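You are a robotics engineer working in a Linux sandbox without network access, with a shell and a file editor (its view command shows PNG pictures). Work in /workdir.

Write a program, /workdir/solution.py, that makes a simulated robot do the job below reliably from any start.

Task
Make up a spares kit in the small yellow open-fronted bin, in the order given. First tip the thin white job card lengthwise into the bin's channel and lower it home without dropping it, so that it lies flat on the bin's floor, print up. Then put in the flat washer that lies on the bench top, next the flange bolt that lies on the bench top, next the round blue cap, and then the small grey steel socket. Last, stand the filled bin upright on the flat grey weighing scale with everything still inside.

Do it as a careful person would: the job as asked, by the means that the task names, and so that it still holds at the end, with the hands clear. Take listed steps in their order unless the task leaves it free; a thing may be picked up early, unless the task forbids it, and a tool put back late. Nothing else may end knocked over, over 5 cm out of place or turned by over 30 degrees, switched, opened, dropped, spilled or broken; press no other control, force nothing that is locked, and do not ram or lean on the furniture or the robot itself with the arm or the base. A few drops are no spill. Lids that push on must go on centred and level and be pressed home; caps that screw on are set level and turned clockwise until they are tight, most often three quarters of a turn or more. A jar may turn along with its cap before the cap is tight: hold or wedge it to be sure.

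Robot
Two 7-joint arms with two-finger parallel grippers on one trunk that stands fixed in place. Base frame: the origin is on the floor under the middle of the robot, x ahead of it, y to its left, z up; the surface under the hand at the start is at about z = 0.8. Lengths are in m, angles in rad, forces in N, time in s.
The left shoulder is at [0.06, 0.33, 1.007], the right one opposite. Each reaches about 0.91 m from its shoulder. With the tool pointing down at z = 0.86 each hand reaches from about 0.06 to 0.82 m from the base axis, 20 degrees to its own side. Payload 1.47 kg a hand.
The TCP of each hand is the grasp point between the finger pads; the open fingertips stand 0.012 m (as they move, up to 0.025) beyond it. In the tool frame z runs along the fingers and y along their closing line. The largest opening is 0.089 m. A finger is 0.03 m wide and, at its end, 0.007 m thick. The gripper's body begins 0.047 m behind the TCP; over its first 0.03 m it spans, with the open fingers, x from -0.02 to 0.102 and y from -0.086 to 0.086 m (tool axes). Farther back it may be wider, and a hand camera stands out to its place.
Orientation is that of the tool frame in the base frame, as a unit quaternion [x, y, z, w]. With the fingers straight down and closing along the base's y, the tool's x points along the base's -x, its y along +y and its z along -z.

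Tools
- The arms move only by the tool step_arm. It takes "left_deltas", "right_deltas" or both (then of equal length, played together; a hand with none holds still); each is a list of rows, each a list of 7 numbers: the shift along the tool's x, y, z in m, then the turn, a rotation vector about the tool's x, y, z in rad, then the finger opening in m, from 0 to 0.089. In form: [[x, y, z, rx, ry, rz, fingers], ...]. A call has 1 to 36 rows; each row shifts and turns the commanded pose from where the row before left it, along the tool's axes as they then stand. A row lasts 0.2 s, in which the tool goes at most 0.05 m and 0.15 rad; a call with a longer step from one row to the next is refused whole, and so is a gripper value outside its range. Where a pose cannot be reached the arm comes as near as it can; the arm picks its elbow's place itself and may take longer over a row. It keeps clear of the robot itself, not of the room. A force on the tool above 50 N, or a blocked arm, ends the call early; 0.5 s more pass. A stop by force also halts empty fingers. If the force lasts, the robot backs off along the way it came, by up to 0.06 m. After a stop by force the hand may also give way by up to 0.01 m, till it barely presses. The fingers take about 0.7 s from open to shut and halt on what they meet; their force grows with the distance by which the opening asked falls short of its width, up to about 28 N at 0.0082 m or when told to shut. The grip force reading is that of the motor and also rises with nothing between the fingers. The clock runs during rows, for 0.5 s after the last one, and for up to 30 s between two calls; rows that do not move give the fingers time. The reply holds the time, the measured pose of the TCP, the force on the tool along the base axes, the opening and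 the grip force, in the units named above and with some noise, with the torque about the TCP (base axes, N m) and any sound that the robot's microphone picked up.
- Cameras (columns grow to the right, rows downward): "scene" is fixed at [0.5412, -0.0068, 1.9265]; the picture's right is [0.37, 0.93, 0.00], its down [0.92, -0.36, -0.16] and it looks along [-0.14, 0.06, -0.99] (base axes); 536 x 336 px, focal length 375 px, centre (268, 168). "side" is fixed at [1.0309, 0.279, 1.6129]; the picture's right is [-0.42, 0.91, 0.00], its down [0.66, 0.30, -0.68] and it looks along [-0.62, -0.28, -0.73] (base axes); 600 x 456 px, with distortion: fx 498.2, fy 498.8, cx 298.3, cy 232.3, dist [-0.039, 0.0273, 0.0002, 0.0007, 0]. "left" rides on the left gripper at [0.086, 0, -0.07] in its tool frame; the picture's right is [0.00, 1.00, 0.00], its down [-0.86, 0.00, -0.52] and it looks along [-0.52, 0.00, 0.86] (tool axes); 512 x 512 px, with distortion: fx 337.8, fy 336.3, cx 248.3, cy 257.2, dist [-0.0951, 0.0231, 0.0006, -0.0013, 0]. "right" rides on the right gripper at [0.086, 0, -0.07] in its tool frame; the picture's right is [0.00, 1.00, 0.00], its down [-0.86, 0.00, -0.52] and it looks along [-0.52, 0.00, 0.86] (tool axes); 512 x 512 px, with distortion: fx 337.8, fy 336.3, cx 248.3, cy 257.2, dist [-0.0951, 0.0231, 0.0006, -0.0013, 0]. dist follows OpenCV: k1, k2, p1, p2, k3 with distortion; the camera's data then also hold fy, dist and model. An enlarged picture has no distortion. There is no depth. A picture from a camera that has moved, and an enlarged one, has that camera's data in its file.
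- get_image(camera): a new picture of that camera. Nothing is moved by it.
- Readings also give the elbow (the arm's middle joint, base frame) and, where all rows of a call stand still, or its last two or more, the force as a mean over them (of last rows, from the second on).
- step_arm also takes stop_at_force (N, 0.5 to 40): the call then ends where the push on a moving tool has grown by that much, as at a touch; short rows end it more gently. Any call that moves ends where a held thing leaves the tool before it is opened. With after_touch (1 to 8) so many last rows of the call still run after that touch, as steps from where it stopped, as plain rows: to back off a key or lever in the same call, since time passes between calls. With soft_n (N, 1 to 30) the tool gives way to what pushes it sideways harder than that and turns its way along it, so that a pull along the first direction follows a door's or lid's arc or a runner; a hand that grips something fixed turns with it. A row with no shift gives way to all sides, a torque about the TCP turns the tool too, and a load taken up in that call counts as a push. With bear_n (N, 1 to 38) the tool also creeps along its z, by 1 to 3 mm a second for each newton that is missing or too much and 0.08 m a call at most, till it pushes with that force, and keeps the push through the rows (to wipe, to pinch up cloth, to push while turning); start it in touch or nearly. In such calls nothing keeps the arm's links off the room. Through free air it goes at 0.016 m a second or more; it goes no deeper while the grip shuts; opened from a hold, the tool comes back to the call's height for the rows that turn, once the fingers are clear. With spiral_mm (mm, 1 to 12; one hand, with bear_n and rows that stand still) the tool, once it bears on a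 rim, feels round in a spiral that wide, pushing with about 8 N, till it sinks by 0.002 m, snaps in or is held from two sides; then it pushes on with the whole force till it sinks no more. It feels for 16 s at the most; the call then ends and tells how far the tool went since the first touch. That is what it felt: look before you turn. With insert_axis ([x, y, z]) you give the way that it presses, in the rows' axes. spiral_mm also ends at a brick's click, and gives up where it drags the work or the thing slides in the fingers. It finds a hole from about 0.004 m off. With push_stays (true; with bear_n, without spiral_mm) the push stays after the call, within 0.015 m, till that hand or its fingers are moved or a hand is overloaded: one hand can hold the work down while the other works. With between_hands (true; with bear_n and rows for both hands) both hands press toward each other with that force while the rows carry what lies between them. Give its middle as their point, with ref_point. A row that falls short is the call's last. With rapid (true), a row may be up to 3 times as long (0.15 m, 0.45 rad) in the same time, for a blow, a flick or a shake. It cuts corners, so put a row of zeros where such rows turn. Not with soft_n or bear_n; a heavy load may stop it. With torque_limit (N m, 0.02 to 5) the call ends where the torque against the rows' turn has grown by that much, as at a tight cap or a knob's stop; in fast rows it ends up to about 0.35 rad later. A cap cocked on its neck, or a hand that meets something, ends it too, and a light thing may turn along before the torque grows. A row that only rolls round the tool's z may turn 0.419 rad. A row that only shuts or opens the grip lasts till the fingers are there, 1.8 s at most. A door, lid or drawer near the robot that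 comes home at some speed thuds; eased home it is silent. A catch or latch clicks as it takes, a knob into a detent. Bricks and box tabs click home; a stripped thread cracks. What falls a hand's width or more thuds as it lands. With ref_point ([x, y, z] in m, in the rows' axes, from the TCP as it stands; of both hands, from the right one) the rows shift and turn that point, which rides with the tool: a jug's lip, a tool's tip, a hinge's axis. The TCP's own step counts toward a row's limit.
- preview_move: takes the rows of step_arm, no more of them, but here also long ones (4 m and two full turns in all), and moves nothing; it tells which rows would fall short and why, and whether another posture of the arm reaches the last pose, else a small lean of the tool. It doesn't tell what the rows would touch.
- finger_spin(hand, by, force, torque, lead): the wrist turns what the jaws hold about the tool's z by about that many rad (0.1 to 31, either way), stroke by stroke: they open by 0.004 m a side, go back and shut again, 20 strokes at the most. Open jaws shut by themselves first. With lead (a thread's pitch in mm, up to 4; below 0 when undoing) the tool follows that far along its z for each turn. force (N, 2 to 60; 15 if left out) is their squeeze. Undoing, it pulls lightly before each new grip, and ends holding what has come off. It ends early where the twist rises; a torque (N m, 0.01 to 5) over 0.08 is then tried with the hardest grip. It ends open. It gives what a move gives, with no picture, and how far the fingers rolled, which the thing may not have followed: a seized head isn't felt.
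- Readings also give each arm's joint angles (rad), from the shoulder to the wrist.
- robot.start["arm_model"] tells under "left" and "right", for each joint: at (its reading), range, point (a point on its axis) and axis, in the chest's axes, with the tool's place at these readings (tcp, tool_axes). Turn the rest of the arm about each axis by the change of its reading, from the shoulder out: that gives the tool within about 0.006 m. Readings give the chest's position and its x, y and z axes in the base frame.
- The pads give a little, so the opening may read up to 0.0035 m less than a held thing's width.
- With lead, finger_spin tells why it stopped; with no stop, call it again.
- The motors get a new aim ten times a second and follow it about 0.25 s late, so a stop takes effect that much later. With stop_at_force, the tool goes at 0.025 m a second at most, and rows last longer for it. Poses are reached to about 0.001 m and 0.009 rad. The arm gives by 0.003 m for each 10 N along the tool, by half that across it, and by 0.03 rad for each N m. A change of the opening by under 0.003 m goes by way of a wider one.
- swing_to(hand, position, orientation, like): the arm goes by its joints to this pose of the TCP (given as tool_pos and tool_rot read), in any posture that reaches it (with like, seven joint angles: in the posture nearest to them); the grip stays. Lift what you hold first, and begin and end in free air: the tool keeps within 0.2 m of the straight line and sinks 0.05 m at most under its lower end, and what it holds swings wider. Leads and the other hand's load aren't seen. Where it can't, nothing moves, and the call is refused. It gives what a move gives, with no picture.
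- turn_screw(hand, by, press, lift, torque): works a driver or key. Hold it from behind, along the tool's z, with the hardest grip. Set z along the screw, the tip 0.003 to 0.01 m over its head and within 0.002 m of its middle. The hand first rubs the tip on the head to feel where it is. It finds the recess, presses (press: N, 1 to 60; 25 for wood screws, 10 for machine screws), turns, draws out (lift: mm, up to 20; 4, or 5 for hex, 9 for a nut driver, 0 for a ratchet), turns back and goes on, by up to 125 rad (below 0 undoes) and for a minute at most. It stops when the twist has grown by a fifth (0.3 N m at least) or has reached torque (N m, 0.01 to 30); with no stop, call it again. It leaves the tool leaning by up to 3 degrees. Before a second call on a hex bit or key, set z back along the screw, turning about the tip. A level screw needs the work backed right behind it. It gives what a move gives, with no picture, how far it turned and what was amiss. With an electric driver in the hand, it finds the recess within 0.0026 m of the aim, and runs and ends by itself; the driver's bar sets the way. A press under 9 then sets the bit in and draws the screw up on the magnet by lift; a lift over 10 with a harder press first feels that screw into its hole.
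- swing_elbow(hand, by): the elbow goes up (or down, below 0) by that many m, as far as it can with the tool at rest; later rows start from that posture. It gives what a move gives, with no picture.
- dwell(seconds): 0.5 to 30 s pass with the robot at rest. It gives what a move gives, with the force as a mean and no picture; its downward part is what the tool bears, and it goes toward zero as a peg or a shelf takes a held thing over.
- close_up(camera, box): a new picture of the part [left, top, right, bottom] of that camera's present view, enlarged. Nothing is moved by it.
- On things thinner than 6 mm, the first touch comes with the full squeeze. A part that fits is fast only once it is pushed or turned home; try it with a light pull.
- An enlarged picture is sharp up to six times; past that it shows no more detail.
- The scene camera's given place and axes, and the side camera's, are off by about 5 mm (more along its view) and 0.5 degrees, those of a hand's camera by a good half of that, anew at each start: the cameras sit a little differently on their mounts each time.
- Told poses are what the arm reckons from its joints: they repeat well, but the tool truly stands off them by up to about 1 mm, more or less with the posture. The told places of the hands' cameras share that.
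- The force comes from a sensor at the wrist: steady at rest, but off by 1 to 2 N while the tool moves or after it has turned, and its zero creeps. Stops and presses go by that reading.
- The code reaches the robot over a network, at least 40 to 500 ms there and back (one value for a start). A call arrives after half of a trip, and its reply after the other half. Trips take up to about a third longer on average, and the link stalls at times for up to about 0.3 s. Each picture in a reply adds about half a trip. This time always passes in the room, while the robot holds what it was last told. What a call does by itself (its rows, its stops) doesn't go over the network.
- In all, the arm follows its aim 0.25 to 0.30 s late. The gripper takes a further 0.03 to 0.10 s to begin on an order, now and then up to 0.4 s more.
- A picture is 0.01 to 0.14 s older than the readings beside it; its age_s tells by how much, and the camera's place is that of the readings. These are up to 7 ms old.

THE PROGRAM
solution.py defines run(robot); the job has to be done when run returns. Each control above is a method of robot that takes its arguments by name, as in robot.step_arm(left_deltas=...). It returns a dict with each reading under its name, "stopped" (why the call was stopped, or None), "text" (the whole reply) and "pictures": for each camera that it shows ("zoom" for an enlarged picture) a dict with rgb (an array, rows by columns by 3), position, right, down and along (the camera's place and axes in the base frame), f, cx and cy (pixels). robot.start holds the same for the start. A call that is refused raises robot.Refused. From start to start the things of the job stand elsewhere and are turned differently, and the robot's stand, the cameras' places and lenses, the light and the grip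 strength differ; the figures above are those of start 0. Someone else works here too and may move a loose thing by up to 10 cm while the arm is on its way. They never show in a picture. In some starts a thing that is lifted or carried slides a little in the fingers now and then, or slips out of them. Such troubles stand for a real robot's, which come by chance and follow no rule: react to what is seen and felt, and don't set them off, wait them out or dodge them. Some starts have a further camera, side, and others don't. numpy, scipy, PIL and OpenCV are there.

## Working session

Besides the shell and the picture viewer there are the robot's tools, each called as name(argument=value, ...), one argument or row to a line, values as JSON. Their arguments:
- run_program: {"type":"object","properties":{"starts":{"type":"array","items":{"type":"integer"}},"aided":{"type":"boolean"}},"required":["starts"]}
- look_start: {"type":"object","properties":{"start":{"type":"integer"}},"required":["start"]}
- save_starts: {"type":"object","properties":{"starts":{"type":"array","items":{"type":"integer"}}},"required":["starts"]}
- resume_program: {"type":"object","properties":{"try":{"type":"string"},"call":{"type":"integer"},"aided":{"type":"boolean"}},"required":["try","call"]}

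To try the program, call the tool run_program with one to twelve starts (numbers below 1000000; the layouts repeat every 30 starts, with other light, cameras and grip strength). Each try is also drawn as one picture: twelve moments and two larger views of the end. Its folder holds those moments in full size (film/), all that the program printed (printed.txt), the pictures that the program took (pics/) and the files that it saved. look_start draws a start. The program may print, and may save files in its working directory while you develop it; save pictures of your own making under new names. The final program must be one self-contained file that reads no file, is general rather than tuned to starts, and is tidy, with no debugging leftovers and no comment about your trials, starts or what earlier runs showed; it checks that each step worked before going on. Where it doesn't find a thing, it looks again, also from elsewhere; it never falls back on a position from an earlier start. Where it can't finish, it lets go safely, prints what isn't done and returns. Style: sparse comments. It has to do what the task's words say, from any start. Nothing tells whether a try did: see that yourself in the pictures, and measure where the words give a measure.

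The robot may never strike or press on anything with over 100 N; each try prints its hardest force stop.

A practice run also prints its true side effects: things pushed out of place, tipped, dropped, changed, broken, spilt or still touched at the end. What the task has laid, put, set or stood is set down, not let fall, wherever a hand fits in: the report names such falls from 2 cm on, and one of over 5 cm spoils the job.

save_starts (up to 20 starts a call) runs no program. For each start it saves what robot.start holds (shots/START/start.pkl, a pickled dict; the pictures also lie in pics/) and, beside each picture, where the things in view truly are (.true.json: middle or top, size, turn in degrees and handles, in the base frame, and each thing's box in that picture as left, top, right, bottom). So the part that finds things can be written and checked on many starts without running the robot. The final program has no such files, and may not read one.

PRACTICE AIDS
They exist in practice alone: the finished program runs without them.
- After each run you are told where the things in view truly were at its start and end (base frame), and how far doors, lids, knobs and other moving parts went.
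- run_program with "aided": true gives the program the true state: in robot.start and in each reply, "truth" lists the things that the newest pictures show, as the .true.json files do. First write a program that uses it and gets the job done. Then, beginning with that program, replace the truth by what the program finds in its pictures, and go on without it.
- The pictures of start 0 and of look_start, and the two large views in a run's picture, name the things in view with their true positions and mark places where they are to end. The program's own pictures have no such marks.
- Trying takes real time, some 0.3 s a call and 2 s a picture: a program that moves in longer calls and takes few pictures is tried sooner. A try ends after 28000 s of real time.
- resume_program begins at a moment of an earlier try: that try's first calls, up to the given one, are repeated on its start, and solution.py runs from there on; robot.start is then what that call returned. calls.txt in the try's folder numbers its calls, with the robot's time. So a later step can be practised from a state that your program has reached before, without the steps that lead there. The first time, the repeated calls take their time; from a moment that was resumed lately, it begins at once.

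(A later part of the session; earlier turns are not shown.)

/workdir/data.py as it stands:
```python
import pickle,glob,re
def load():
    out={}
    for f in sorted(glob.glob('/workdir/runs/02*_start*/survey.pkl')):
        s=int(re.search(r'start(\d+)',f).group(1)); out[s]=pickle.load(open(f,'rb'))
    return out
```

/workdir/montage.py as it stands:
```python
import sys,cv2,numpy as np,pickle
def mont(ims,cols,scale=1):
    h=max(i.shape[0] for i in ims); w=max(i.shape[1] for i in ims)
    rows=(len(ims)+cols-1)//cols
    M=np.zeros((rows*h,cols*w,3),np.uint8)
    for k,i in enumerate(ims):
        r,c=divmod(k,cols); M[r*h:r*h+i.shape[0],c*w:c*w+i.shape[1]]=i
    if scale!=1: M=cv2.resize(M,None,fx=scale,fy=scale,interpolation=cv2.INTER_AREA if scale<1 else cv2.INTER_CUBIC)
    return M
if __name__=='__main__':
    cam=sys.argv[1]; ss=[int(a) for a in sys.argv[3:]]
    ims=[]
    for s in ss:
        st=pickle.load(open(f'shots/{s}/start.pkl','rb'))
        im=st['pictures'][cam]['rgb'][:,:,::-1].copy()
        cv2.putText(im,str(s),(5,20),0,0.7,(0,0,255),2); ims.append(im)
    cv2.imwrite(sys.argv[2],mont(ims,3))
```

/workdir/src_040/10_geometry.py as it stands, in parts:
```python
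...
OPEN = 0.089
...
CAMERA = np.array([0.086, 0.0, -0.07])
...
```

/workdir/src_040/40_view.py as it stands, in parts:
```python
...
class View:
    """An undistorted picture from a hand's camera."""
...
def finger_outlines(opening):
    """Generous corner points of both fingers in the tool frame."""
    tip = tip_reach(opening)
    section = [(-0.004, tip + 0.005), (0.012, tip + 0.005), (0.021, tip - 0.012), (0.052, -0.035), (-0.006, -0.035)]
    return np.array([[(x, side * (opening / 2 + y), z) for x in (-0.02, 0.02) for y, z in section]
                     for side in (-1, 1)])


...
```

run_program(
  starts=[133,134,135,136,137,138,139,140,141,142,143,144],
  aided=false,
)

```text
start 133: the program ran to its end; ended at 610 s after 310 calls; force stops 0; side effects: none; picture: runs/041_start133/film.png
truly, at the start (base frame, m): job card middle [0.457, 0.27, 0.8], turned 177.0 degrees; small bolt bin top [0.408, 0.123, 0.804], turned -72.0 degrees; washer middle [0.474, -0.166, 0.801], turned 137.0 degrees; flange bolt middle [0.402, -0.192, 0.808], turned -36.0 degrees; new breather cap middle [0.539, 0.341, 0.808], turned -98.0 degrees; socket middle [0.526, 0.076, 0.814], turned 136.0 degrees; small bolt bin middle [0.406, 0.122, 0.837], turned -72.0 degrees; bench scale middle [0.393, -0.394, 0.809], turned -89.0 degrees; rubber stamp middle [0.586, -0.35, 0.839], turned -90.0 degrees; bench scale tare button middle [0.308, -0.45, 0.819], slid to -0.0 (shut 0.0, open 0.002)
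truly, at the end (base frame, m): job card middle [0.404, -0.397, 0.822], turned 167.0 degrees; small bolt bin top [0.394, -0.394, 0.822], turned -103.0 degrees; washer middle [0.362, -0.368, 0.823], turned 17.0 degrees; flange bolt middle [0.404, -0.412, 0.83], turned 167.0 degrees; new breather cap middle [0.355, -0.405, 0.83], turned -163.0 degrees; socket middle [0.395, -0.372, 0.836], turned 77.0 degrees; small bolt bin middle [0.392, -0.394, 0.855], turned -103.0 degrees; bench scale middle [0.393, -0.394, 0.809], turned -89.0 degrees; bench scale tare button middle [0.308, -0.45, 0.819], slid to -0.0 (shut 0.0, open 0.002)
truly, parts that move: bench scale tare button slides from 0 (shut) to 2 (open) mm: -0 at the start, -0 to -0 on the way, -0 at the end; nutrunner trigger slides from 0 (shut) to 4 (open) mm: -0 at the start, -0 to -0 on the way, -0 at the end; left bench drawer slides from 0 (shut) to 380 (open) mm: 0 at the start, 0 to 0 on the way, 0 at the end
Trying again: the fingers missed the cap.

start 134: the program ran to its end; ended at 626 s after 316 calls; force stops 0; side effects: none; picture: runs/041_start134/film.png
truly, at the start (base frame, m): job card middle [0.392, 0.428, 0.8], turned 89.0 degrees; small bolt bin top [0.45, 0.155, 0.804], turned -88.0 degrees; washer middle [0.472, 0.261, 0.801], turned 160.0 degrees; flange bolt middle [0.61, 0.065, 0.808], turned -124.0 degrees; new breather cap middle [0.507, 0.458, 0.808], turned 170.0 degrees; socket middle [0.685, 0.077, 0.814], turned -89.0 degrees; small bolt bin middle [0.448, 0.155, 0.837], turned -88.0 degrees; bench scale middle [0.46, -0.16, 0.809], turned 163.0 degrees; bench scale tare button middle [0.432, -0.062, 0.819], slid to -0.0 (shut 0.0, open 0.002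); rubber stamp middle [0.63, -0.187, 0.839], turned -90.0 degrees
truly, at the end (base frame, m): job card middle [0.468, -0.149, 0.822], turned 61.0 degrees; small bolt bin top [0.461, -0.158, 0.822], turned -29.0 degrees; washer middle [0.425, -0.179, 0.823], turned -149.0 degrees; flange bolt middle [0.479, -0.153, 0.83], turned -119.0 degrees; new breather cap middle [0.461, -0.199, 0.83], turned 80.0 degrees; socket middle [0.441, -0.151, 0.836], turned -150.0 degrees; small bolt bin middle [0.46, -0.16, 0.855], turned -29.0 degrees; bench scale middle [0.46, -0.16, 0.809], turned 163.0 degrees
truly, parts that move: bench scale tare button slides from 0 (shut) to 2 (open) mm: -0 at the start, -0 to -0 on the way, -0 at the end; left bench drawer slides from 0 (shut) to 380 (open) mm: 0 at the start, 0 to 0 on the way, 0 at the end

start 135: the program ran to its end; ended at 573 s after 289 calls; force stops 0; side effects: none; picture: runs/041_start135/film.png
truly, at the start (base frame, m): job card middle [0.467, 0.125, 0.8], turned 47.0 degrees; small bolt bin top [0.624, 0.013, 0.804], turned -5.0 degrees; washer middle [0.581, 0.165, 0.801], turned 109.0 degrees; flange bolt middle [0.452, -0.063, 0.808], turned -98.0 degrees; new breather cap middle [0.642, 0.161, 0.808], turned -98.0 degrees; socket middle [0.544, 0.248, 0.814], turned 61.0 degrees; small bolt bin middle [0.624, 0.011, 0.837], turned -5.0 degrees; bench scale middle [0.524, -0.351, 0.809], turned -72.0 degrees; bench scale tare button middle [0.46, -0.43, 0.819], slid to -0.0 (shut 0.0, open 0.002)
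truly, at the end (base frame, m): job card middle [0.538, -0.35, 0.822], turned 5.0 degrees; small bolt bin top [0.527, -0.35, 0.822], turned -85.0 degrees; washer middle [0.488, -0.335, 0.823], turned 35.0 degrees; flange bolt middle [0.546, -0.365, 0.83], turned -5.0 degrees; new breather cap middle [0.494, -0.376, 0.83], turned -109.0 degrees; socket middle [0.52, -0.331, 0.836], turned 35.0 degrees; small bolt bin middle [0.525, -0.35, 0.855], turned -85.0 degrees; bench scale middle [0.524, -0.351, 0.809], turned -72.0 degrees; bench scale tare button middle [0.46, -0.43, 0.819], slid to -0.0 (shut 0.0, open 0.002)
truly, parts that move: bench scale tare button slides from 0 (shut) to 2 (open) mm: -0 at the start, -0 to -0 on the way, -0 at the end; left bench drawer slides from 0 (shut) to 380 (open) mm: 0 at the start, 0 to 0 on the way, 0 at the end

start 136: the program ran to its end; ended at 528 s after 281 calls; force stops 0; side effects: none; picture: runs/041_start136/film.png
truly, at the start (base frame, m): job card middle [0.412, 0.477, 0.8], turned -131.0 degrees; small bolt bin top [0.681, 0.172, 0.804], turned -78.0 degrees; washer middle [0.492, 0.16, 0.801], turned 87.0 degrees; flange bolt middle [0.349, 0.065, 0.808], turned 151.0 degrees; new breather cap middle [0.442, 0.167, 0.808], turned 43.0 degrees; socket middle [0.629, 0.475, 0.814], turned 25.0 degrees; small bolt bin middle [0.679, 0.171, 0.837], turned -78.0 degrees; bench scale middle [0.439, -0.108, 0.809], turned -157.0 degrees; bench scale tare button middle [0.355, -0.05, 0.819], slid to -0.0 (shut 0.0, open 0.002); left bench drawer middle [0.494, 0.35, 0.675], slid to 0.0 (shut 0.0, open 0.38); rubber stamp middle [0.63, -0.165, 0.839], turned -90.0 degrees
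truly, at the end (base frame, m): job card middle [0.438, -0.097, 0.822], turned -81.0 degrees; small bolt bin top [0.439, -0.106, 0.822], turned 9.0 degrees; washer middle [0.424, -0.146, 0.823], turned -52.0 degrees; flange bolt middle [0.45, -0.09, 0.83], turned -82.0 degrees; new breather cap middle [0.465, -0.136, 0.83], turned -144.0 degrees; socket middle [0.417, -0.112, 0.836], turned 152.0 degrees; small bolt bin middle [0.44, -0.108, 0.855], turned 9.0 degrees; bench scale middle [0.439, -0.108, 0.809], turned -157.0 degrees
truly, parts that move: bench scale tare button slides from 0 (shut) to 2 (open) mm: -0 at the start, -0 to -0 on the way, -0 at the end; left bench drawer slides from 0 (shut) to 380 (open) mm: 0 at the start, 0 to 0 on the way, 0 at the end; nutrunner trigger slides from 0 (shut) to 4 (open) mm: -0 at the start, -0 to -0 on the way, -0 at the end
Trying again: the bin isn't where it was.

start 137: the program ran to its end; ended at 562 s after 263 calls; force stops 0; side effects: none; picture: runs/041_start137/film.png
truly, at the start (base frame, m): job card middle [0.393, 0.608, 0.8], turned -37.0 degrees; small bolt bin top [0.572, 0.382, 0.804], turned -48.0 degrees; washer middle [0.487, 0.031, 0.801], turned 13.0 degrees; flange bolt middle [0.471, 0.25, 0.808], turned 71.0 degrees; new breather cap middle [0.616, 0.178, 0.808], turned 77.0 degrees; socket middle [0.532, 0.546, 0.814], turned -92.0 degrees; small bolt bin middle [0.571, 0.381, 0.837], turned -48.0 degrees; bench scale middle [0.399, -0.139, 0.809], turned -109.0 degrees; bench scale tare button middle [0.3, -0.163, 0.819], slid to -0.0 (shut 0.0, open 0.002); rubber stamp middle [0.63, -0.117, 0.839], turned -90.0 degrees; sponge middle [0.7, 0.0, 0.816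]
truly, at the end (base frame, m): job card middle [0.41, -0.146, 0.822], turned -33.0 degrees; small bolt bin top [0.401, -0.141, 0.822], turned -123.0 degrees; washer middle [0.382, -0.105, 0.823], turned 118.0 degrees; flange bolt middle [0.407, -0.159, 0.83], turned 147.0 degrees; new breather cap middle [0.36, -0.139, 0.83], turned 134.0 degrees; socket middle [0.409, -0.121, 0.836], turned -95.0 degrees; small bolt bin middle [0.399, -0.14, 0.855], turned -123.0 degrees; bench scale middle [0.399, -0.139, 0.809], turned -109.0 degrees
truly, parts that move: bench scale tare button slides from 0 (shut) to 2 (open) mm: -0 at the start, -0 to -0 on the way, -0 at the end; nutrunner trigger slides from 0 (shut) to 4 (open) mm: -0 at the start, -0 to -0 on the way, -0 at the end; left bench drawer slides from 0 (shut) to 380 (open) mm: 0 at the start, 0 to 0 on the way, 0 at the end

start 138: the program ran to its end; ended at 552 s after 291 calls; force stops 0; side effects: none; picture: runs/041_start138/film.png
truly, at the start (base frame, m): job card middle [0.365, 0.603, 0.8], turned 49.0 degrees; small bolt bin top [0.498, 0.165, 0.804], turned 26.0 degrees; washer middle [0.343, 0.235, 0.801], turned -155.0 degrees; flange bolt middle [0.465, 0.302, 0.808], turned 79.0 degrees; new breather cap middle [0.609, 0.474, 0.808], turned -80.0 degrees; socket middle [0.448, 0.372, 0.814], turned 111.0 degrees; small bolt bin middle [0.499, 0.163, 0.837], turned 26.0 degrees; bench scale middle [0.402, -0.07, 0.809], turned -109.0 degrees; bench scale tare button middle [0.303, -0.094, 0.819], slid to -0.0 (shut 0.0, open 0.002)
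truly, at the end (base frame, m): job card middle [0.413, -0.079, 0.822], turned -31.0 degrees; small bolt bin top [0.404, -0.072, 0.822], turned -121.0 degrees; washer middle [0.381, -0.037, 0.823], turned 178.0 degrees; flange bolt middle [0.408, -0.092, 0.83], turned 149.0 degrees; new breather cap middle [0.362, -0.071, 0.83], turned -96.0 degrees; socket middle [0.411, -0.051, 0.836], turned 97.0 degrees; small bolt bin middle [0.403, -0.071, 0.855], turned -121.0 degrees; bench scale middle [0.402, -0.07, 0.809], turned -109.0 degrees
truly, parts that move: bench scale tare button slides from 0 (shut) to 2 (open) mm: -0 at the start, -0 to -0 on the way, -0 at the end; nutrunner trigger slides from 0 (shut) to 4 (open) mm: -0 at the start, -0 to -0 on the way, -0 at the end; left bench drawer slides from 0 (shut) to 380 (open) mm: 0 at the start, 0 to 0 on the way, 0 at the end

start 139: the program ran to its end; ended at 518 s after 270 calls; force stops 0; side effects: none; picture: runs/041_start139/film.png
truly, at the start (base frame, m): job card middle [0.405, 0.049, 0.8], turned -165.0 degrees; small bolt bin top [0.547, -0.074, 0.804], turned -174.0 degrees; washer middle [0.516, 0.132, 0.801], turned 51.0 degrees; flange bolt middle [0.374, -0.236, 0.808], turned 165.0 degrees; new breather cap middle [0.475, 0.282, 0.808], turned 34.0 degrees; socket middle [0.526, 0.069, 0.814], turned -74.0 degrees; small bolt bin middle [0.547, -0.072, 0.837], turned -174.0 degrees; bench scale middle [0.532, -0.313, 0.809], turned 4.0 degrees
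truly, at the end (base frame, m): job card middle [0.535, -0.301, 0.822], turned -99.0 degrees; small bolt bin top [0.533, -0.311, 0.822], turned -9.0 degrees; washer middle [0.508, -0.343, 0.823], turned -69.0 degrees; flange bolt middle [0.547, -0.299, 0.83], turned -100.0 degrees; new breather cap middle [0.548, -0.349, 0.83], turned 173.0 degrees; socket middle [0.514, -0.311, 0.836], turned 82.0 degrees; small bolt bin middle [0.533, -0.313, 0.855], turned -9.0 degrees; bench scale middle [0.532, -0.313, 0.809], turned 4.0 degrees
truly, parts that move: bench scale tare button slides from 0 (shut) to 2 (open) mm: -0 at the start, -0 to -0 on the way, -0 at the end; nutrunner trigger slides from 0 (shut) to 4 (open) mm: -0 at the start, -0 to -0 on the way, -0 at the end; left bench drawer slides from 0 (shut) to 380 (open) mm: 0 at the start, 0 to 0 on the way, 0 at the end

start 140: the program ran to its end; ended at 629 s after 337 calls; force stops 0; side effects: none; picture: runs/041_start140/film.png
truly, at the start (base frame, m): job card middle [0.584, 0.301, 0.8], turned 80.0 degrees; small bolt bin top [0.58, 0.0, 0.804], turned 180.0 degrees; washer middle [0.618, -0.142, 0.801], turned -77.0 degrees; flange bolt middle [0.491, 0.113, 0.808], turned -87.0 degrees; new breather cap middle [0.58, 0.207, 0.808], turned 19.0 degrees; socket middle [0.663, 0.101, 0.814], turned -19.0 degrees; small bolt bin middle [0.58, 0.002, 0.837], turned 180.0 degrees; bench scale middle [0.436, -0.373, 0.809], turned -45.0 degrees
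truly, at the end (base frame, m): job card middle [0.426, -0.38, 0.822], turned -147.0 degrees; small bolt bin top [0.435, -0.375, 0.822], turned 123.0 degrees; washer middle [0.477, -0.37, 0.823], turned -117.0 degrees; flange bolt middle [0.417, -0.373, 0.83], turned 33.0 degrees; new breather cap middle [0.452, -0.339, 0.83], turned 69.0 degrees; socket middle [0.452, -0.391, 0.836], turned -58.0 degrees; small bolt bin middle [0.436, -0.373, 0.855], turned 123.0 degrees; bench scale middle [0.436, -0.373, 0.809], turned -45.0 degrees; bench scale tare button middle [0.414, -0.473, 0.819], slid to -0.0 (shut 0.0, open 0.002)
truly, parts that move: nutrunner trigger slides from 0 (shut) to 4 (open) mm: -0 at the start, -0 to -0 on the way, -0 at the end; bench scale tare button slides from 0 (shut) to 2 (open) mm: -0 at the start, -0 to -0 on the way, -0 at the end; left bench drawer slides from 0 (shut) to 380 (open) mm: 0 at the start, 0 to 0 on the way, 0 at the end

start 141: the program ran to its end; ended at 632 s after 305 calls; force stops 0; side effects: none; picture: runs/041_start141/film.png
truly, at the start (base frame, m): job card middle [0.488, 0.501, 0.8], turned -158.0 degrees; small bolt bin top [0.507, 0.156, 0.804], turned 42.0 degrees; washer middle [0.457, 0.354, 0.801], turned -39.0 degrees; flange bolt middle [0.359, 0.102, 0.808], turned -134.0 degrees; new breather cap middle [0.34, 0.214, 0.808], turned -131.0 degrees; socket middle [0.649, 0.383, 0.814], turned 26.0 degrees; small bolt bin middle [0.508, 0.155, 0.837], turned 42.0 degrees; bench scale middle [0.401, -0.092, 0.809], turned -42.0 degrees; bench scale tare button middle [0.384, -0.193, 0.819], slid to -0.0 (shut 0.0, open 0.002)
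truly, at the end (base frame, m): job card middle [0.394, -0.1, 0.822], turned 35.0 degrees; small bolt bin top [0.401, -0.092, 0.822], turned 125.0 degrees; washer middle [0.442, -0.089, 0.823], turned -56.0 degrees; flange bolt middle [0.382, -0.091, 0.83], turned 35.0 degrees; new breather cap middle [0.419, -0.056, 0.83], turned 113.0 degrees; socket middle [0.415, -0.108, 0.836], turned -176.0 degrees; small bolt bin middle [0.403, -0.091, 0.855], turned 125.0 degrees; bench scale middle [0.401, -0.092, 0.809], turned -42.0 degrees
truly, parts that move: bench scale tare button slides from 0 (shut) to 2 (open) mm: -0 at the start, -0 to -0 on the way, -0 at the end; left bench drawer slides from 0 (shut) to 380 (open) mm: 0 at the start, 0 to 0 on the way, 0 at the end
Trying again: the fingers missed the cap.

start 142: the program ran to its end; ended at 519 s after 272 calls; force stops 0; side effects: none; picture: runs/041_start142/film.png
truly, at the start (base frame, m): job card middle [0.42, 0.377, 0.8], turned 158.0 degrees; small bolt bin top [0.549, 0.063, 0.804], turned 177.0 degrees; washer middle [0.402, -0.06, 0.801], turned 162.0 degrees; flange bolt middle [0.413, 0.194, 0.808], turned -175.0 degrees; new breather cap middle [0.681, 0.301, 0.808], turned 71.0 degrees; socket middle [0.637, 0.303, 0.814], turned -142.0 degrees; small bolt bin middle [0.549, 0.065, 0.837], turned 177.0 degrees; bench scale middle [0.476, -0.215, 0.809], turned 98.0 degrees; bench scale tare button middle [0.554, -0.149, 0.819], slid to -0.0 (shut 0.0, open 0.002); rubber stamp middle [0.68, -0.215, 0.839], turned -90.0 degrees; sponge middle [0.75, 0.0, 0.816]; left bench drawer middle [0.544, 0.3, 0.675], slid to 0.0 (shut 0.0, open 0.38)
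truly, at the end (base frame, m): job card middle [0.488, -0.217, 0.822], turned 175.0 degrees; small bolt bin top [0.477, -0.216, 0.822], turned -95.0 degrees; washer middle [0.443, -0.193, 0.823], turned -95.0 degrees; flange bolt middle [0.491, -0.23, 0.83], turned 176.0 degrees; new breather cap middle [0.441, -0.233, 0.83], turned 157.0 degrees; socket middle [0.476, -0.195, 0.836], turned 5.0 degrees; small bolt bin middle [0.475, -0.216, 0.855], turned -95.0 degrees; bench scale middle [0.476, -0.215, 0.809], turned 98.0 degrees
truly, parts that move: bench scale tare button slides from 0 (shut) to 2 (open) mm: -0 at the start, -0 to -0 on the way, -0 at the end; left bench drawer slides from 0 (shut) to 380 (open) mm: 0 at the start, 0 to 0 on the way, 0 at the end; nutrunner trigger slides from 0 (shut) to 4 (open) mm: -0 at the start, -0 to -0 on the way, -0 at the end

start 143: the program ran to its end; ended at 429 s after 212 calls; force stops 0; side effects: none; picture: runs/041_start143/film.png
truly, at the start (base frame, m): job card middle [0.357, 0.356, 0.8], turned -98.0 degrees; small bolt bin top [0.506, 0.024, 0.804], turned -17.0 degrees; washer middle [0.401, 0.001, 0.801], turned 171.0 degrees; flange bolt middle [0.365, 0.139, 0.808], turned -1.0 degrees; new breather cap middle [0.34, 0.062, 0.808], turned 163.0 degrees; socket middle [0.449, 0.3, 0.814], turned 113.0 degrees; small bolt bin middle [0.505, 0.022, 0.837], turned -17.0 degrees; bench scale middle [0.349, -0.242, 0.809], turned -50.0 degrees; bench scale tare button middle [0.319, -0.34, 0.819], slid to -0.0 (shut 0.0, open 0.002); rubber stamp middle [0.548, -0.3, 0.839], turned -90.0 degrees; sponge middle [0.65, 0.0, 0.816]
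truly, at the end (base frame, m): job card middle [0.361, 0.499, 0.8], turned -138.0 degrees; small bolt bin top [0.506, 0.024, 0.804], turned -17.0 degrees; washer middle [0.401, 0.001, 0.801], turned 171.0 degrees; flange bolt middle [0.365, 0.139, 0.808], turned -1.0 degrees; new breather cap middle [0.34, 0.062, 0.808], turned 163.0 degrees; socket middle [0.449, 0.3, 0.814], turned 113.0 degrees; small bolt bin middle [0.505, 0.022, 0.837], turned -17.0 degrees; bench scale middle [0.349, -0.242, 0.809], turned -50.0 degrees; bench scale tare button middle [0.319, -0.34, 0.819], slid to -0.0 (shut 0.0, open 0.002); nutrunner trigger middle [0.644, -0.46, 1.003], slid to -0.0 (shut 0.0, open 0.004); main battery pack middle [0.67, -0.46, 1.112], turned -90.0 degrees
truly, parts that move: bench scale tare button slides from 0 (shut) to 2 (open) mm: -0 at the start, -0 to -0 on the way, -0 at the end; nutrunner trigger slides from 0 (shut) to 4 (open) mm: -0 at the start, -0 to -0 on the way, -0 at the end; left bench drawer slides from 0 (shut) to 380 (open) mm: 0 at the start, 0 to 0 on the way, 0 at the end
Stopped: can't find the card. Not done: laying the card in the bin, putting in the washer, putting in the bolt, putting in the cap, putting in the socket, standing the bin on the scale.

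start 144: the program ran to its end; ended at 657 s after 319 calls; force stops 0; side effects: none; picture: runs/041_start144/film.png
truly, at the start (base frame, m): job card middle [0.416, 0.36, 0.8], turned -77.0 degrees; small bolt bin top [0.513, 0.2, 0.804], turned -110.0 degrees; washer middle [0.38, 0.102, 0.801], turned -165.0 degrees; flange bolt middle [0.346, 0.05, 0.808], turned -92.0 degrees; new breather cap middle [0.507, 0.094, 0.808], turned -94.0 degrees; socket middle [0.58, 0.379, 0.814], turned -30.0 degrees; small bolt bin middle [0.511, 0.201, 0.837], turned -110.0 degrees; bench scale middle [0.47, -0.207, 0.809], turned -7.0 degrees; rubber stamp middle [0.63, -0.149, 0.839], turned -90.0 degrees
truly, at the end (base frame, m): job card middle [0.466, -0.219, 0.822], turned -109.0 degrees; small bolt bin top [0.469, -0.209, 0.822], turned 161.0 degrees; washer middle [0.5, -0.181, 0.823], turned 101.0 degrees; flange bolt middle [0.452, -0.219, 0.83], turned 71.0 degrees; new breather cap middle [0.462, -0.17, 0.83], turned -52.0 degrees; socket middle [0.489, -0.212, 0.836], turned 101.0 degrees; small bolt bin middle [0.47, -0.207, 0.855], turned 161.0 degrees; bench scale middle [0.47, -0.207, 0.809], turned -7.0 degrees
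truly, parts that move: bench scale tare button slides from 0 (shut) to 2 (open) mm: -0 at the start, -0 to -0 on the way, -0 at the end; nutrunner trigger slides from 0 (shut) to 4 (open) mm: -0 at the start, -0 to -0 on the way, -0 at the end; left bench drawer slides from 0 (shut) to 380 (open) mm: 0 at the start, 0 to 0 on the way, 0 at the end
Trying again: the fingers missed the socket.
```

View /workdir/runs/041_start143/film.png

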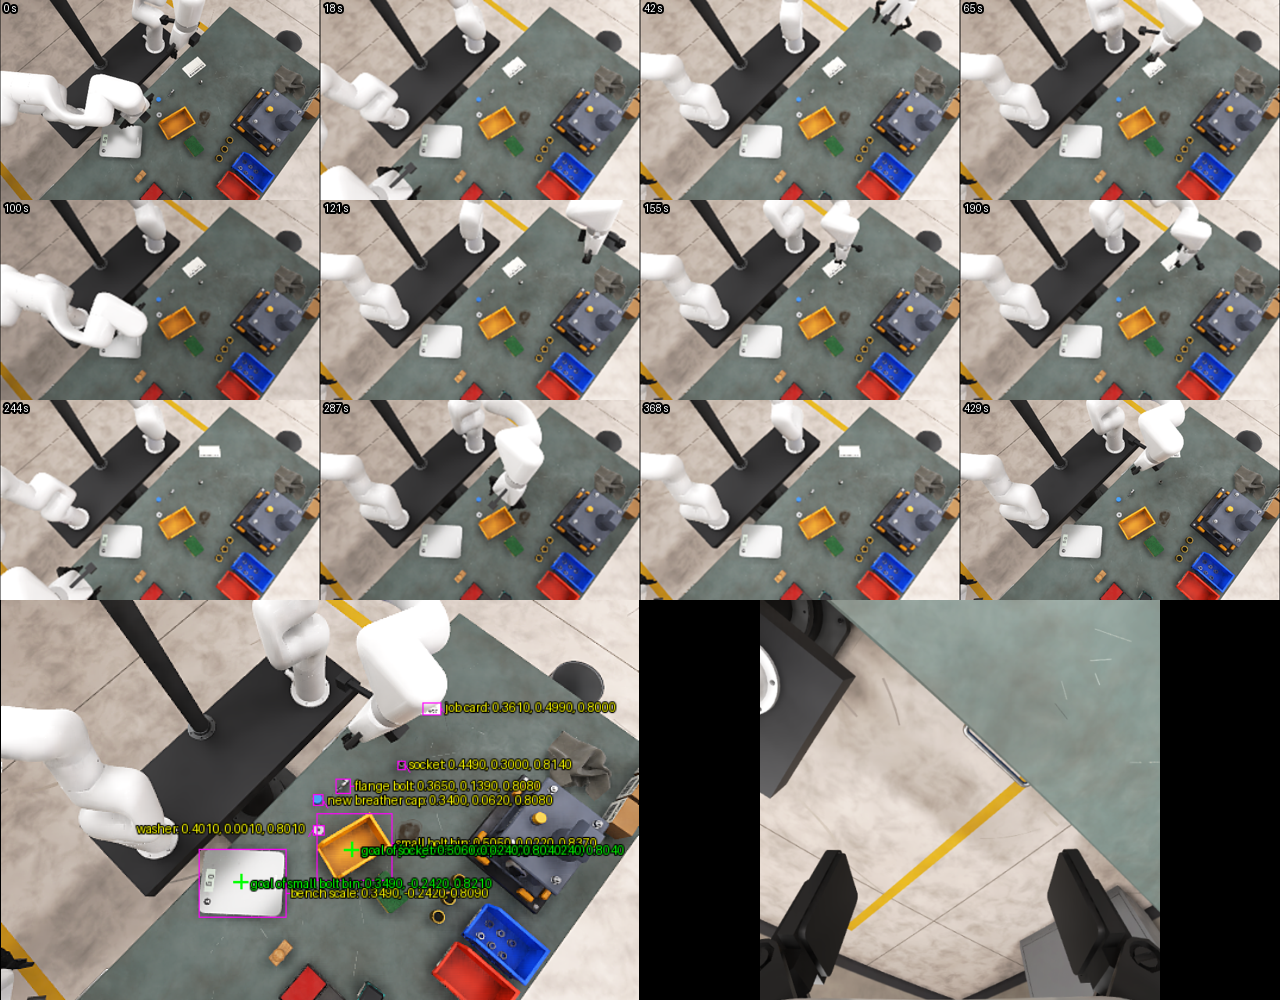

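```bash
cd /workdir; ls runs/041_start143 runs/041_start143/pics | head -150; cat dev_tail.py; cat lib.py
```

```text
runs/041_start143:
calls.txt
film
film.png
pics
printed.txt
solution.py

runs/041_start143/pics:
000_left.json
000_left.png
000_right.json
000_right.png
000_scene.json
000_scene.png
000_side.json
000_side.png
006_right.json
006_right.png
010_right.json
010_right.png
014_right.json
014_right.png
017_right.json
017_right.png
021_right.json
021_right.png
028_left.json
028_left.png
032_left.json
032_left.png
035_left.json
035_left.png
038_left.json
038_left.png
041_left.json
041_left.png
045_left.json
045_left.png
053_right.json
053_right.png
055_right.json
055_right.png
059_right.json
059_right.png
063_right.json
063_right.png
066_right.json
066_right.png
072_left.json
072_left.png
076_left.json
076_left.png
079_left.json
079_left.png
082_left.json
082_left.png
085_left.json
085_left.png
089_left.json
089_left.png
091_left.json
091_left.png
098_left.json
098_left.png
108_left.json
108_left.png
112_left.json
112_left.png
117_left.json
117_left.png
128_left.json
128_left.png
132_left.json
132_left.png
135_left.json
135_left.png
142_right.json
142_right.png
144_right.json
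144_right.png
148_right.json
148_right.png
150_right.json
150_right.png
154_right.json
154_right.png
159_left.json
159_left.png
163_left.json
163_left.png
166_left.json
166_left.png
168_left.json
168_left.png
172_left.json
172_left.png
174_left.json
174_left.png
181_right.json
181_right.png
183_right.json
183_right.png
186_right.json
186_right.png
189_right.json
189_right.png
192_right.json
192_right.png
197_left.json
197_left.png
200_left.json
200_left.png
204_left.json
204_left.png
206_left.json
206_left.png
209_left.json
209_left.png
212_left.json
212_left.png
219_right.json
219_right.png
222_right.json
222_right.png
225_right.json
225_right.png
228_right.json
228_right.png
231_right.json
231_right.png
236_left.json
236_left.png
240_left.json
240_left.png
243_left.json
243_left.png
245_left.json
245_left.png
247_left.json
247_left.png
249_left.json
249_left.png


np.set_printoptions(precision=4, suppress=True, linewidth=200)
import pickle, traceback
_J = {}
def debug(*a):
    if a[0] in ("spot", "still"):
        a = (a[0], a[1], "far" if a[0] == "spot" and not a[2] else "", "" if a[4] > SIGHTING[a[1]] else "NO", np.round(a[3], 3), round(float(a[4]), 2), _err(a[1], a[3]))
    arm = _J['job'].arms[0]
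    line = " ".join(str(x) for x in [f"[{arm.robot.calls}]", *[np.round(x, 4) if isinstance(x, (float, np.floating, np.ndarray)) else x for x in a]])
    _print("   #", line, file=open("log.txt", "a"))
    if a[0] in ("REFUSED", "!"): _print(line)
_print = print
def print(*a, **k):
    if k: return _print(*a, **k)
    debug("!", *a)
def _wrap(cls, name, show=lambda self, a, r: a):
    f = getattr(cls, name)
    def g(self, *a, **k):
        r = f(self, *a, **k)
        out = show(self, a, r)
        if out is not None: debug(name, *out)
        return r
    setattr(cls, name, g)
_init = Job.__init__
def _i(self, robot):
    _init(self, robot); _J["job"] = self
Job.__init__ = _i
_wrap(Job, "drag_card", lambda s, a, r: (s.active.hand, a[1]))
_wrap(Job, "turn_card", lambda s, a, r: (s.active.hand, a[1], a[2], s.bench.poses["card"]))
_wrap(Job, "carry_bin", lambda s, a, r: (s.active.hand, s.bench.poses["bin"]))
class _Proxy:
    def __init__(self, robot, calls=0):
        self._r, self.calls, self.start, self.Refused = robot, calls, dict(robot.start), robot.Refused
    def __getattr__(self, name):
        f = getattr(self._r, name)
        def g(**k):
            try: out = f(**k)
            except self.Refused as e:
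                debug("REFUSED", name, str(e)[:200]); raise
            self.calls += 1
            if name != "get_image":
                h = k.get("hand") or [x[:-7] for x in k if x.endswith("_deltas")][0]
                rot = Rotation.from_quat(out[h + "_tool_rot"]).as_matrix()
                print(self.calls, f"{out['t']:.0f}", name[:8], h[0], len(k.get(h + "_deltas", [])), np.round(out[h + "_tool_pos"], 4), f"y{np.degrees(yaw_and_lean(rot)[0]):.0f}", np.round(out[h + "_joint angles"], 2), np.round(out[h + "_contact_force"], 1), out[h + "_grip_width"], out[h + "_grip_force"], {a: b for a, b in k.items() if a in ("bear_n", "stop_at_force")} or "", (out["stopped"] or "")[:60], "".join(l for l in out["text"].split("\n") if "sound" in l or "heard" in l), file=open("log.txt", "a"))
            return out
        return g
def _state(job):
    r = job.arms[0].robot
    b = job.bench
    return dict(start={k: r.start[k] for k in ("arm_model", "chest axes", "chest position")},
                arms=[(a.opening, a.load and tuple(a.load), a.mount.copy()) for a in job.arms], active=job.active and job.active.hand,
                bench=dict(edge=b.edge, poses=dict(b.poses), clutter=b.clutter.astype(np.float16), handled=set(b.handled)), calls=r.calls)
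def _restore(robot, path):
    s = pickle.load(open(path, "rb"))
    r = _Proxy(robot, s["calls"]); r.start.update(s["start"])
    job = Job(r)
    for a, (o, h, m) in zip(job.arms, s["arms"]):
        a.opening, a.load, a.mount = o, h and Load(*h), m
        if a.hand == s["active"]: job.active = a
    b = job.bench; b.handled = s["bench"].get("handled", set())
    b.edge, b.poses, b.clutter = s["bench"]["edge"], s["bench"]["poses"], s["bench"]["clutter"].astype(np.float32)
    return job
def _checkpoint(name):
    f = getattr(Job, name)
    def g(self, *a, **k):
        s = _state(self)
        pickle.dump(s, open(f"state{s['calls']}.pkl", "wb"))
        debug("@", s["calls"], name, *[x for x in a if isinstance(x, str)])
        return f(self, *a, **k)
    setattr(Job, name, g)
for _n in ("put_card", "put_part", "weigh"): _checkpoint(_n)
_run = run
def run(robot):
    _run(_Proxy(robot))

_NAMES = {"job card": "card", "small bolt bin": "bin", "washer": "washer", "flange bolt": "bolt", "new breather cap": "cap", "socket": "socket", "bench scale": "scale"}
_LOOKS, _TRUTH = [], {}
_look0 = Arm.look
def _look(self, *a, **k):
    got = {}
    f = self.robot.get_image
    def g(**kk):
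        got.update(f(**kk)); return got
    self.robot.get_image = g
    for _ in range(1): v = _look0(self, *a, **k)
    del self.robot.get_image
    for t in got.get("truth") or []:
        if t["name"] in _NAMES and "centre" in t:
            n = _NAMES[t["name"]]; old = _TRUTH.get(n); _TRUTH[n] = t
            if old and np.linalg.norm(np.subtract(old["centre"], t["centre"])) > 0.008: debug("  ~", n, old["centre"], "->", t["centre"], t["yaw"], t["tilt"])
    _LOOKS.append(dict(hand=self.hand, pose=self.pose(), opening=float(self.read("grip_width")), mount=self.mount, truth=dict(_TRUTH), calls=self.robot.calls, load=self.load and tuple(self.load), pic={k: v for k, v in got["pictures"][self.hand].items() if k != "rgb"}))
    pickle.dump(_LOOKS, open("looks.pkl", "wb"))
    return v
Arm.look = _look
def _err(name, pose):
    t = _TRUTH.get(name)
    if not t: return ""
    c = np.array(t["centre"][:2]); yaw = np.radians(t["yaw"])
    if name == "bin": c = c + rz(yaw)[:2, :2] @ [0, 0.002]
    per = {"card": np.pi, "scale": np.pi, "bin": 2 * np.pi, "bolt": 2 * np.pi}.get(name)
    return "err " + str(np.round(1000 * (pose[:2] - c)).astype(int)) + (f" {np.degrees(wrap(pose[2] - yaw - (name == 'bolt') * np.pi / 2, per)):.0f}d" if per else "")
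import glob
exec(compile("".join(open(f).read() for f in sorted(glob.glob('/workdir/src/*.py'))),'solution','exec'))
def debug(*a): pass
from data import load
from montage import mont
def views_of(d,tag=None,mounts=None):
    return [View(v['pic'],mounts[v['hand']],finger_outlines(v['opening']) @ v['pose'][1].T + v['pose'][0]) for v in d['data'] if tag is None or v['tag']==tag]
def rgb(v): return np.clip(np.exp(v.log)-12,0,255).astype(np.uint8)[:,:,::-1].copy()
import pickle, os
def looks(run):
    L = pickle.load(open(f'/workdir/runs/{run}/looks.pkl','rb'))
    fs = [f for f in sorted(glob.glob(f'/workdir/runs/{run}/pics/*.png')) if not os.path.basename(f).startswith('000')]
    import json
    P = [np.array(json.load(open(f[:-4]+'.json'))['position']) for f in fs]
    k = 0
    for l in L:
        while np.abs(P[k]-np.array(l['pic']['position'])).max() > 2e-4: k += 1
        l['file'] = fs[k]; k += 1
    return L
def view(l, past=True):
    return View(dict(l['pic'], rgb=cv2.imread(l['file'])[:,:,::-1]), l['mount'], [p @ l['pose'][1].T + l['pose'][0] for p in [*finger_outlines(l['opening'])] + ([l['load'][2 if np.ndim(l['load'][1]) == 0 else 1]] if l.get('load') and past else [])])
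def true_pose(l, name):
    t = l['truth'][name]; c = np.array(t['centre'][:2]); yaw = np.radians(t['yaw'])
    if name == 'bin': c = c + rz(yaw)[:2,:2] @ [0,0.002]
    return np.r_[c, yaw + (name=='bolt')*np.pi/2]
```

```bash
cd /workdir; cat runs/041_start143/pics/028_left.json; cat montage.py; cat > r1.py <<'E'
from lib import *
import json,sys
def pics(run):
    out=[]
    for f in sorted(glob.glob(f'/workdir/runs/{run}/pics/*.png')):
        if os.path.basename(f).startswith('000'): continue
        j=json.load(open(f[:-4]+'.json')); j['rgb']=cv2.imread(f)[:,:,::-1]; j['file']=f; j['hand']=f.split('_')[-1][:-4]; j['n']=int(os.path.basename(f)[:3])
        out.append(j)
    return out
CAM=np.array([[0,1,0],[-0.856,0,-0.517],[-0.517,0,0.856]]).T
def toolpose(j):
    ax=np.array([j[k] for k in ('right','down','along')]).T
    rot=ax@CAM.T
    return np.array(j['position'])-rot@CAMERA,rot
def mkview(j,mounts,opening=OPEN):
    pos,rot=toolpose(j)
    return View(j,mounts[j['hand']],[p@rot.T+pos for p in finger_outlines(opening)])
E
python3 - <<'E'
from r1 import *
P=pics('041_start143')
ims=[]
for j in P:
    if j['n'] in (28,32,35,38,41,45,72,76,91,98,108,112,117,128,132,135):
        im=cv2.resize(j['rgb'][:,:,::-1],(320,320)); cv2.putText(im,str(j['n']),(5,20),0,.7,(0,0,255),2); ims.append(im)
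cv2.imwrite('v/a143.png',np.vstack([np.hstack(ims[i:i+4]) for i in range(0,16,4)]))
E
```

```text
{"position": [0.4509, 0.4396, 1.2215], "right": [-1.0, -0.0037, 0.0023], "down": [-0.0031, 0.9709, 0.2394], "along": [-0.0031, 0.2394, -0.9709], "f": 337.8, "cx": 248.3, "cy": 257.2, "fy": 336.3, "dist": [-0.0951, 0.0231, 0.0006, -0.0013, 0], "model": "radial", "age_s": 0.092}import sys,cv2,numpy as np,pickle
def mont(ims,cols,scale=1):
    h=max(i.shape[0] for i in ims); w=max(i.shape[1] for i in ims)
    rows=(len(ims)+cols-1)//cols
    M=np.zeros((rows*h,cols*w,3),np.uint8)
    for k,i in enumerate(ims):
        r,c=divmod(k,cols); M[r*h:r*h+i.shape[0],c*w:c*w+i.shape[1]]=i
    if scale!=1: M=cv2.resize(M,None,fx=scale,fy=scale,interpolation=cv2.INTER_AREA if scale<1 else cv2.INTER_CUBIC)
    return M
if __name__=='__main__':
    cam=sys.argv[1]; ss=[int(a) for a in sys.argv[3:]]
    ims=[]
    for s in ss:
        st=pickle.load(open(f'shots/{s}/start.pkl','rb'))
        im=st['pictures'][cam]['rgb'][:,:,::-1].copy()
        cv2.putText(im,str(s),(5,20),0,0.7,(0,0,255),2); ims.append(im)
    cv2.imwrite(sys.argv[2],mont(ims,3))
```

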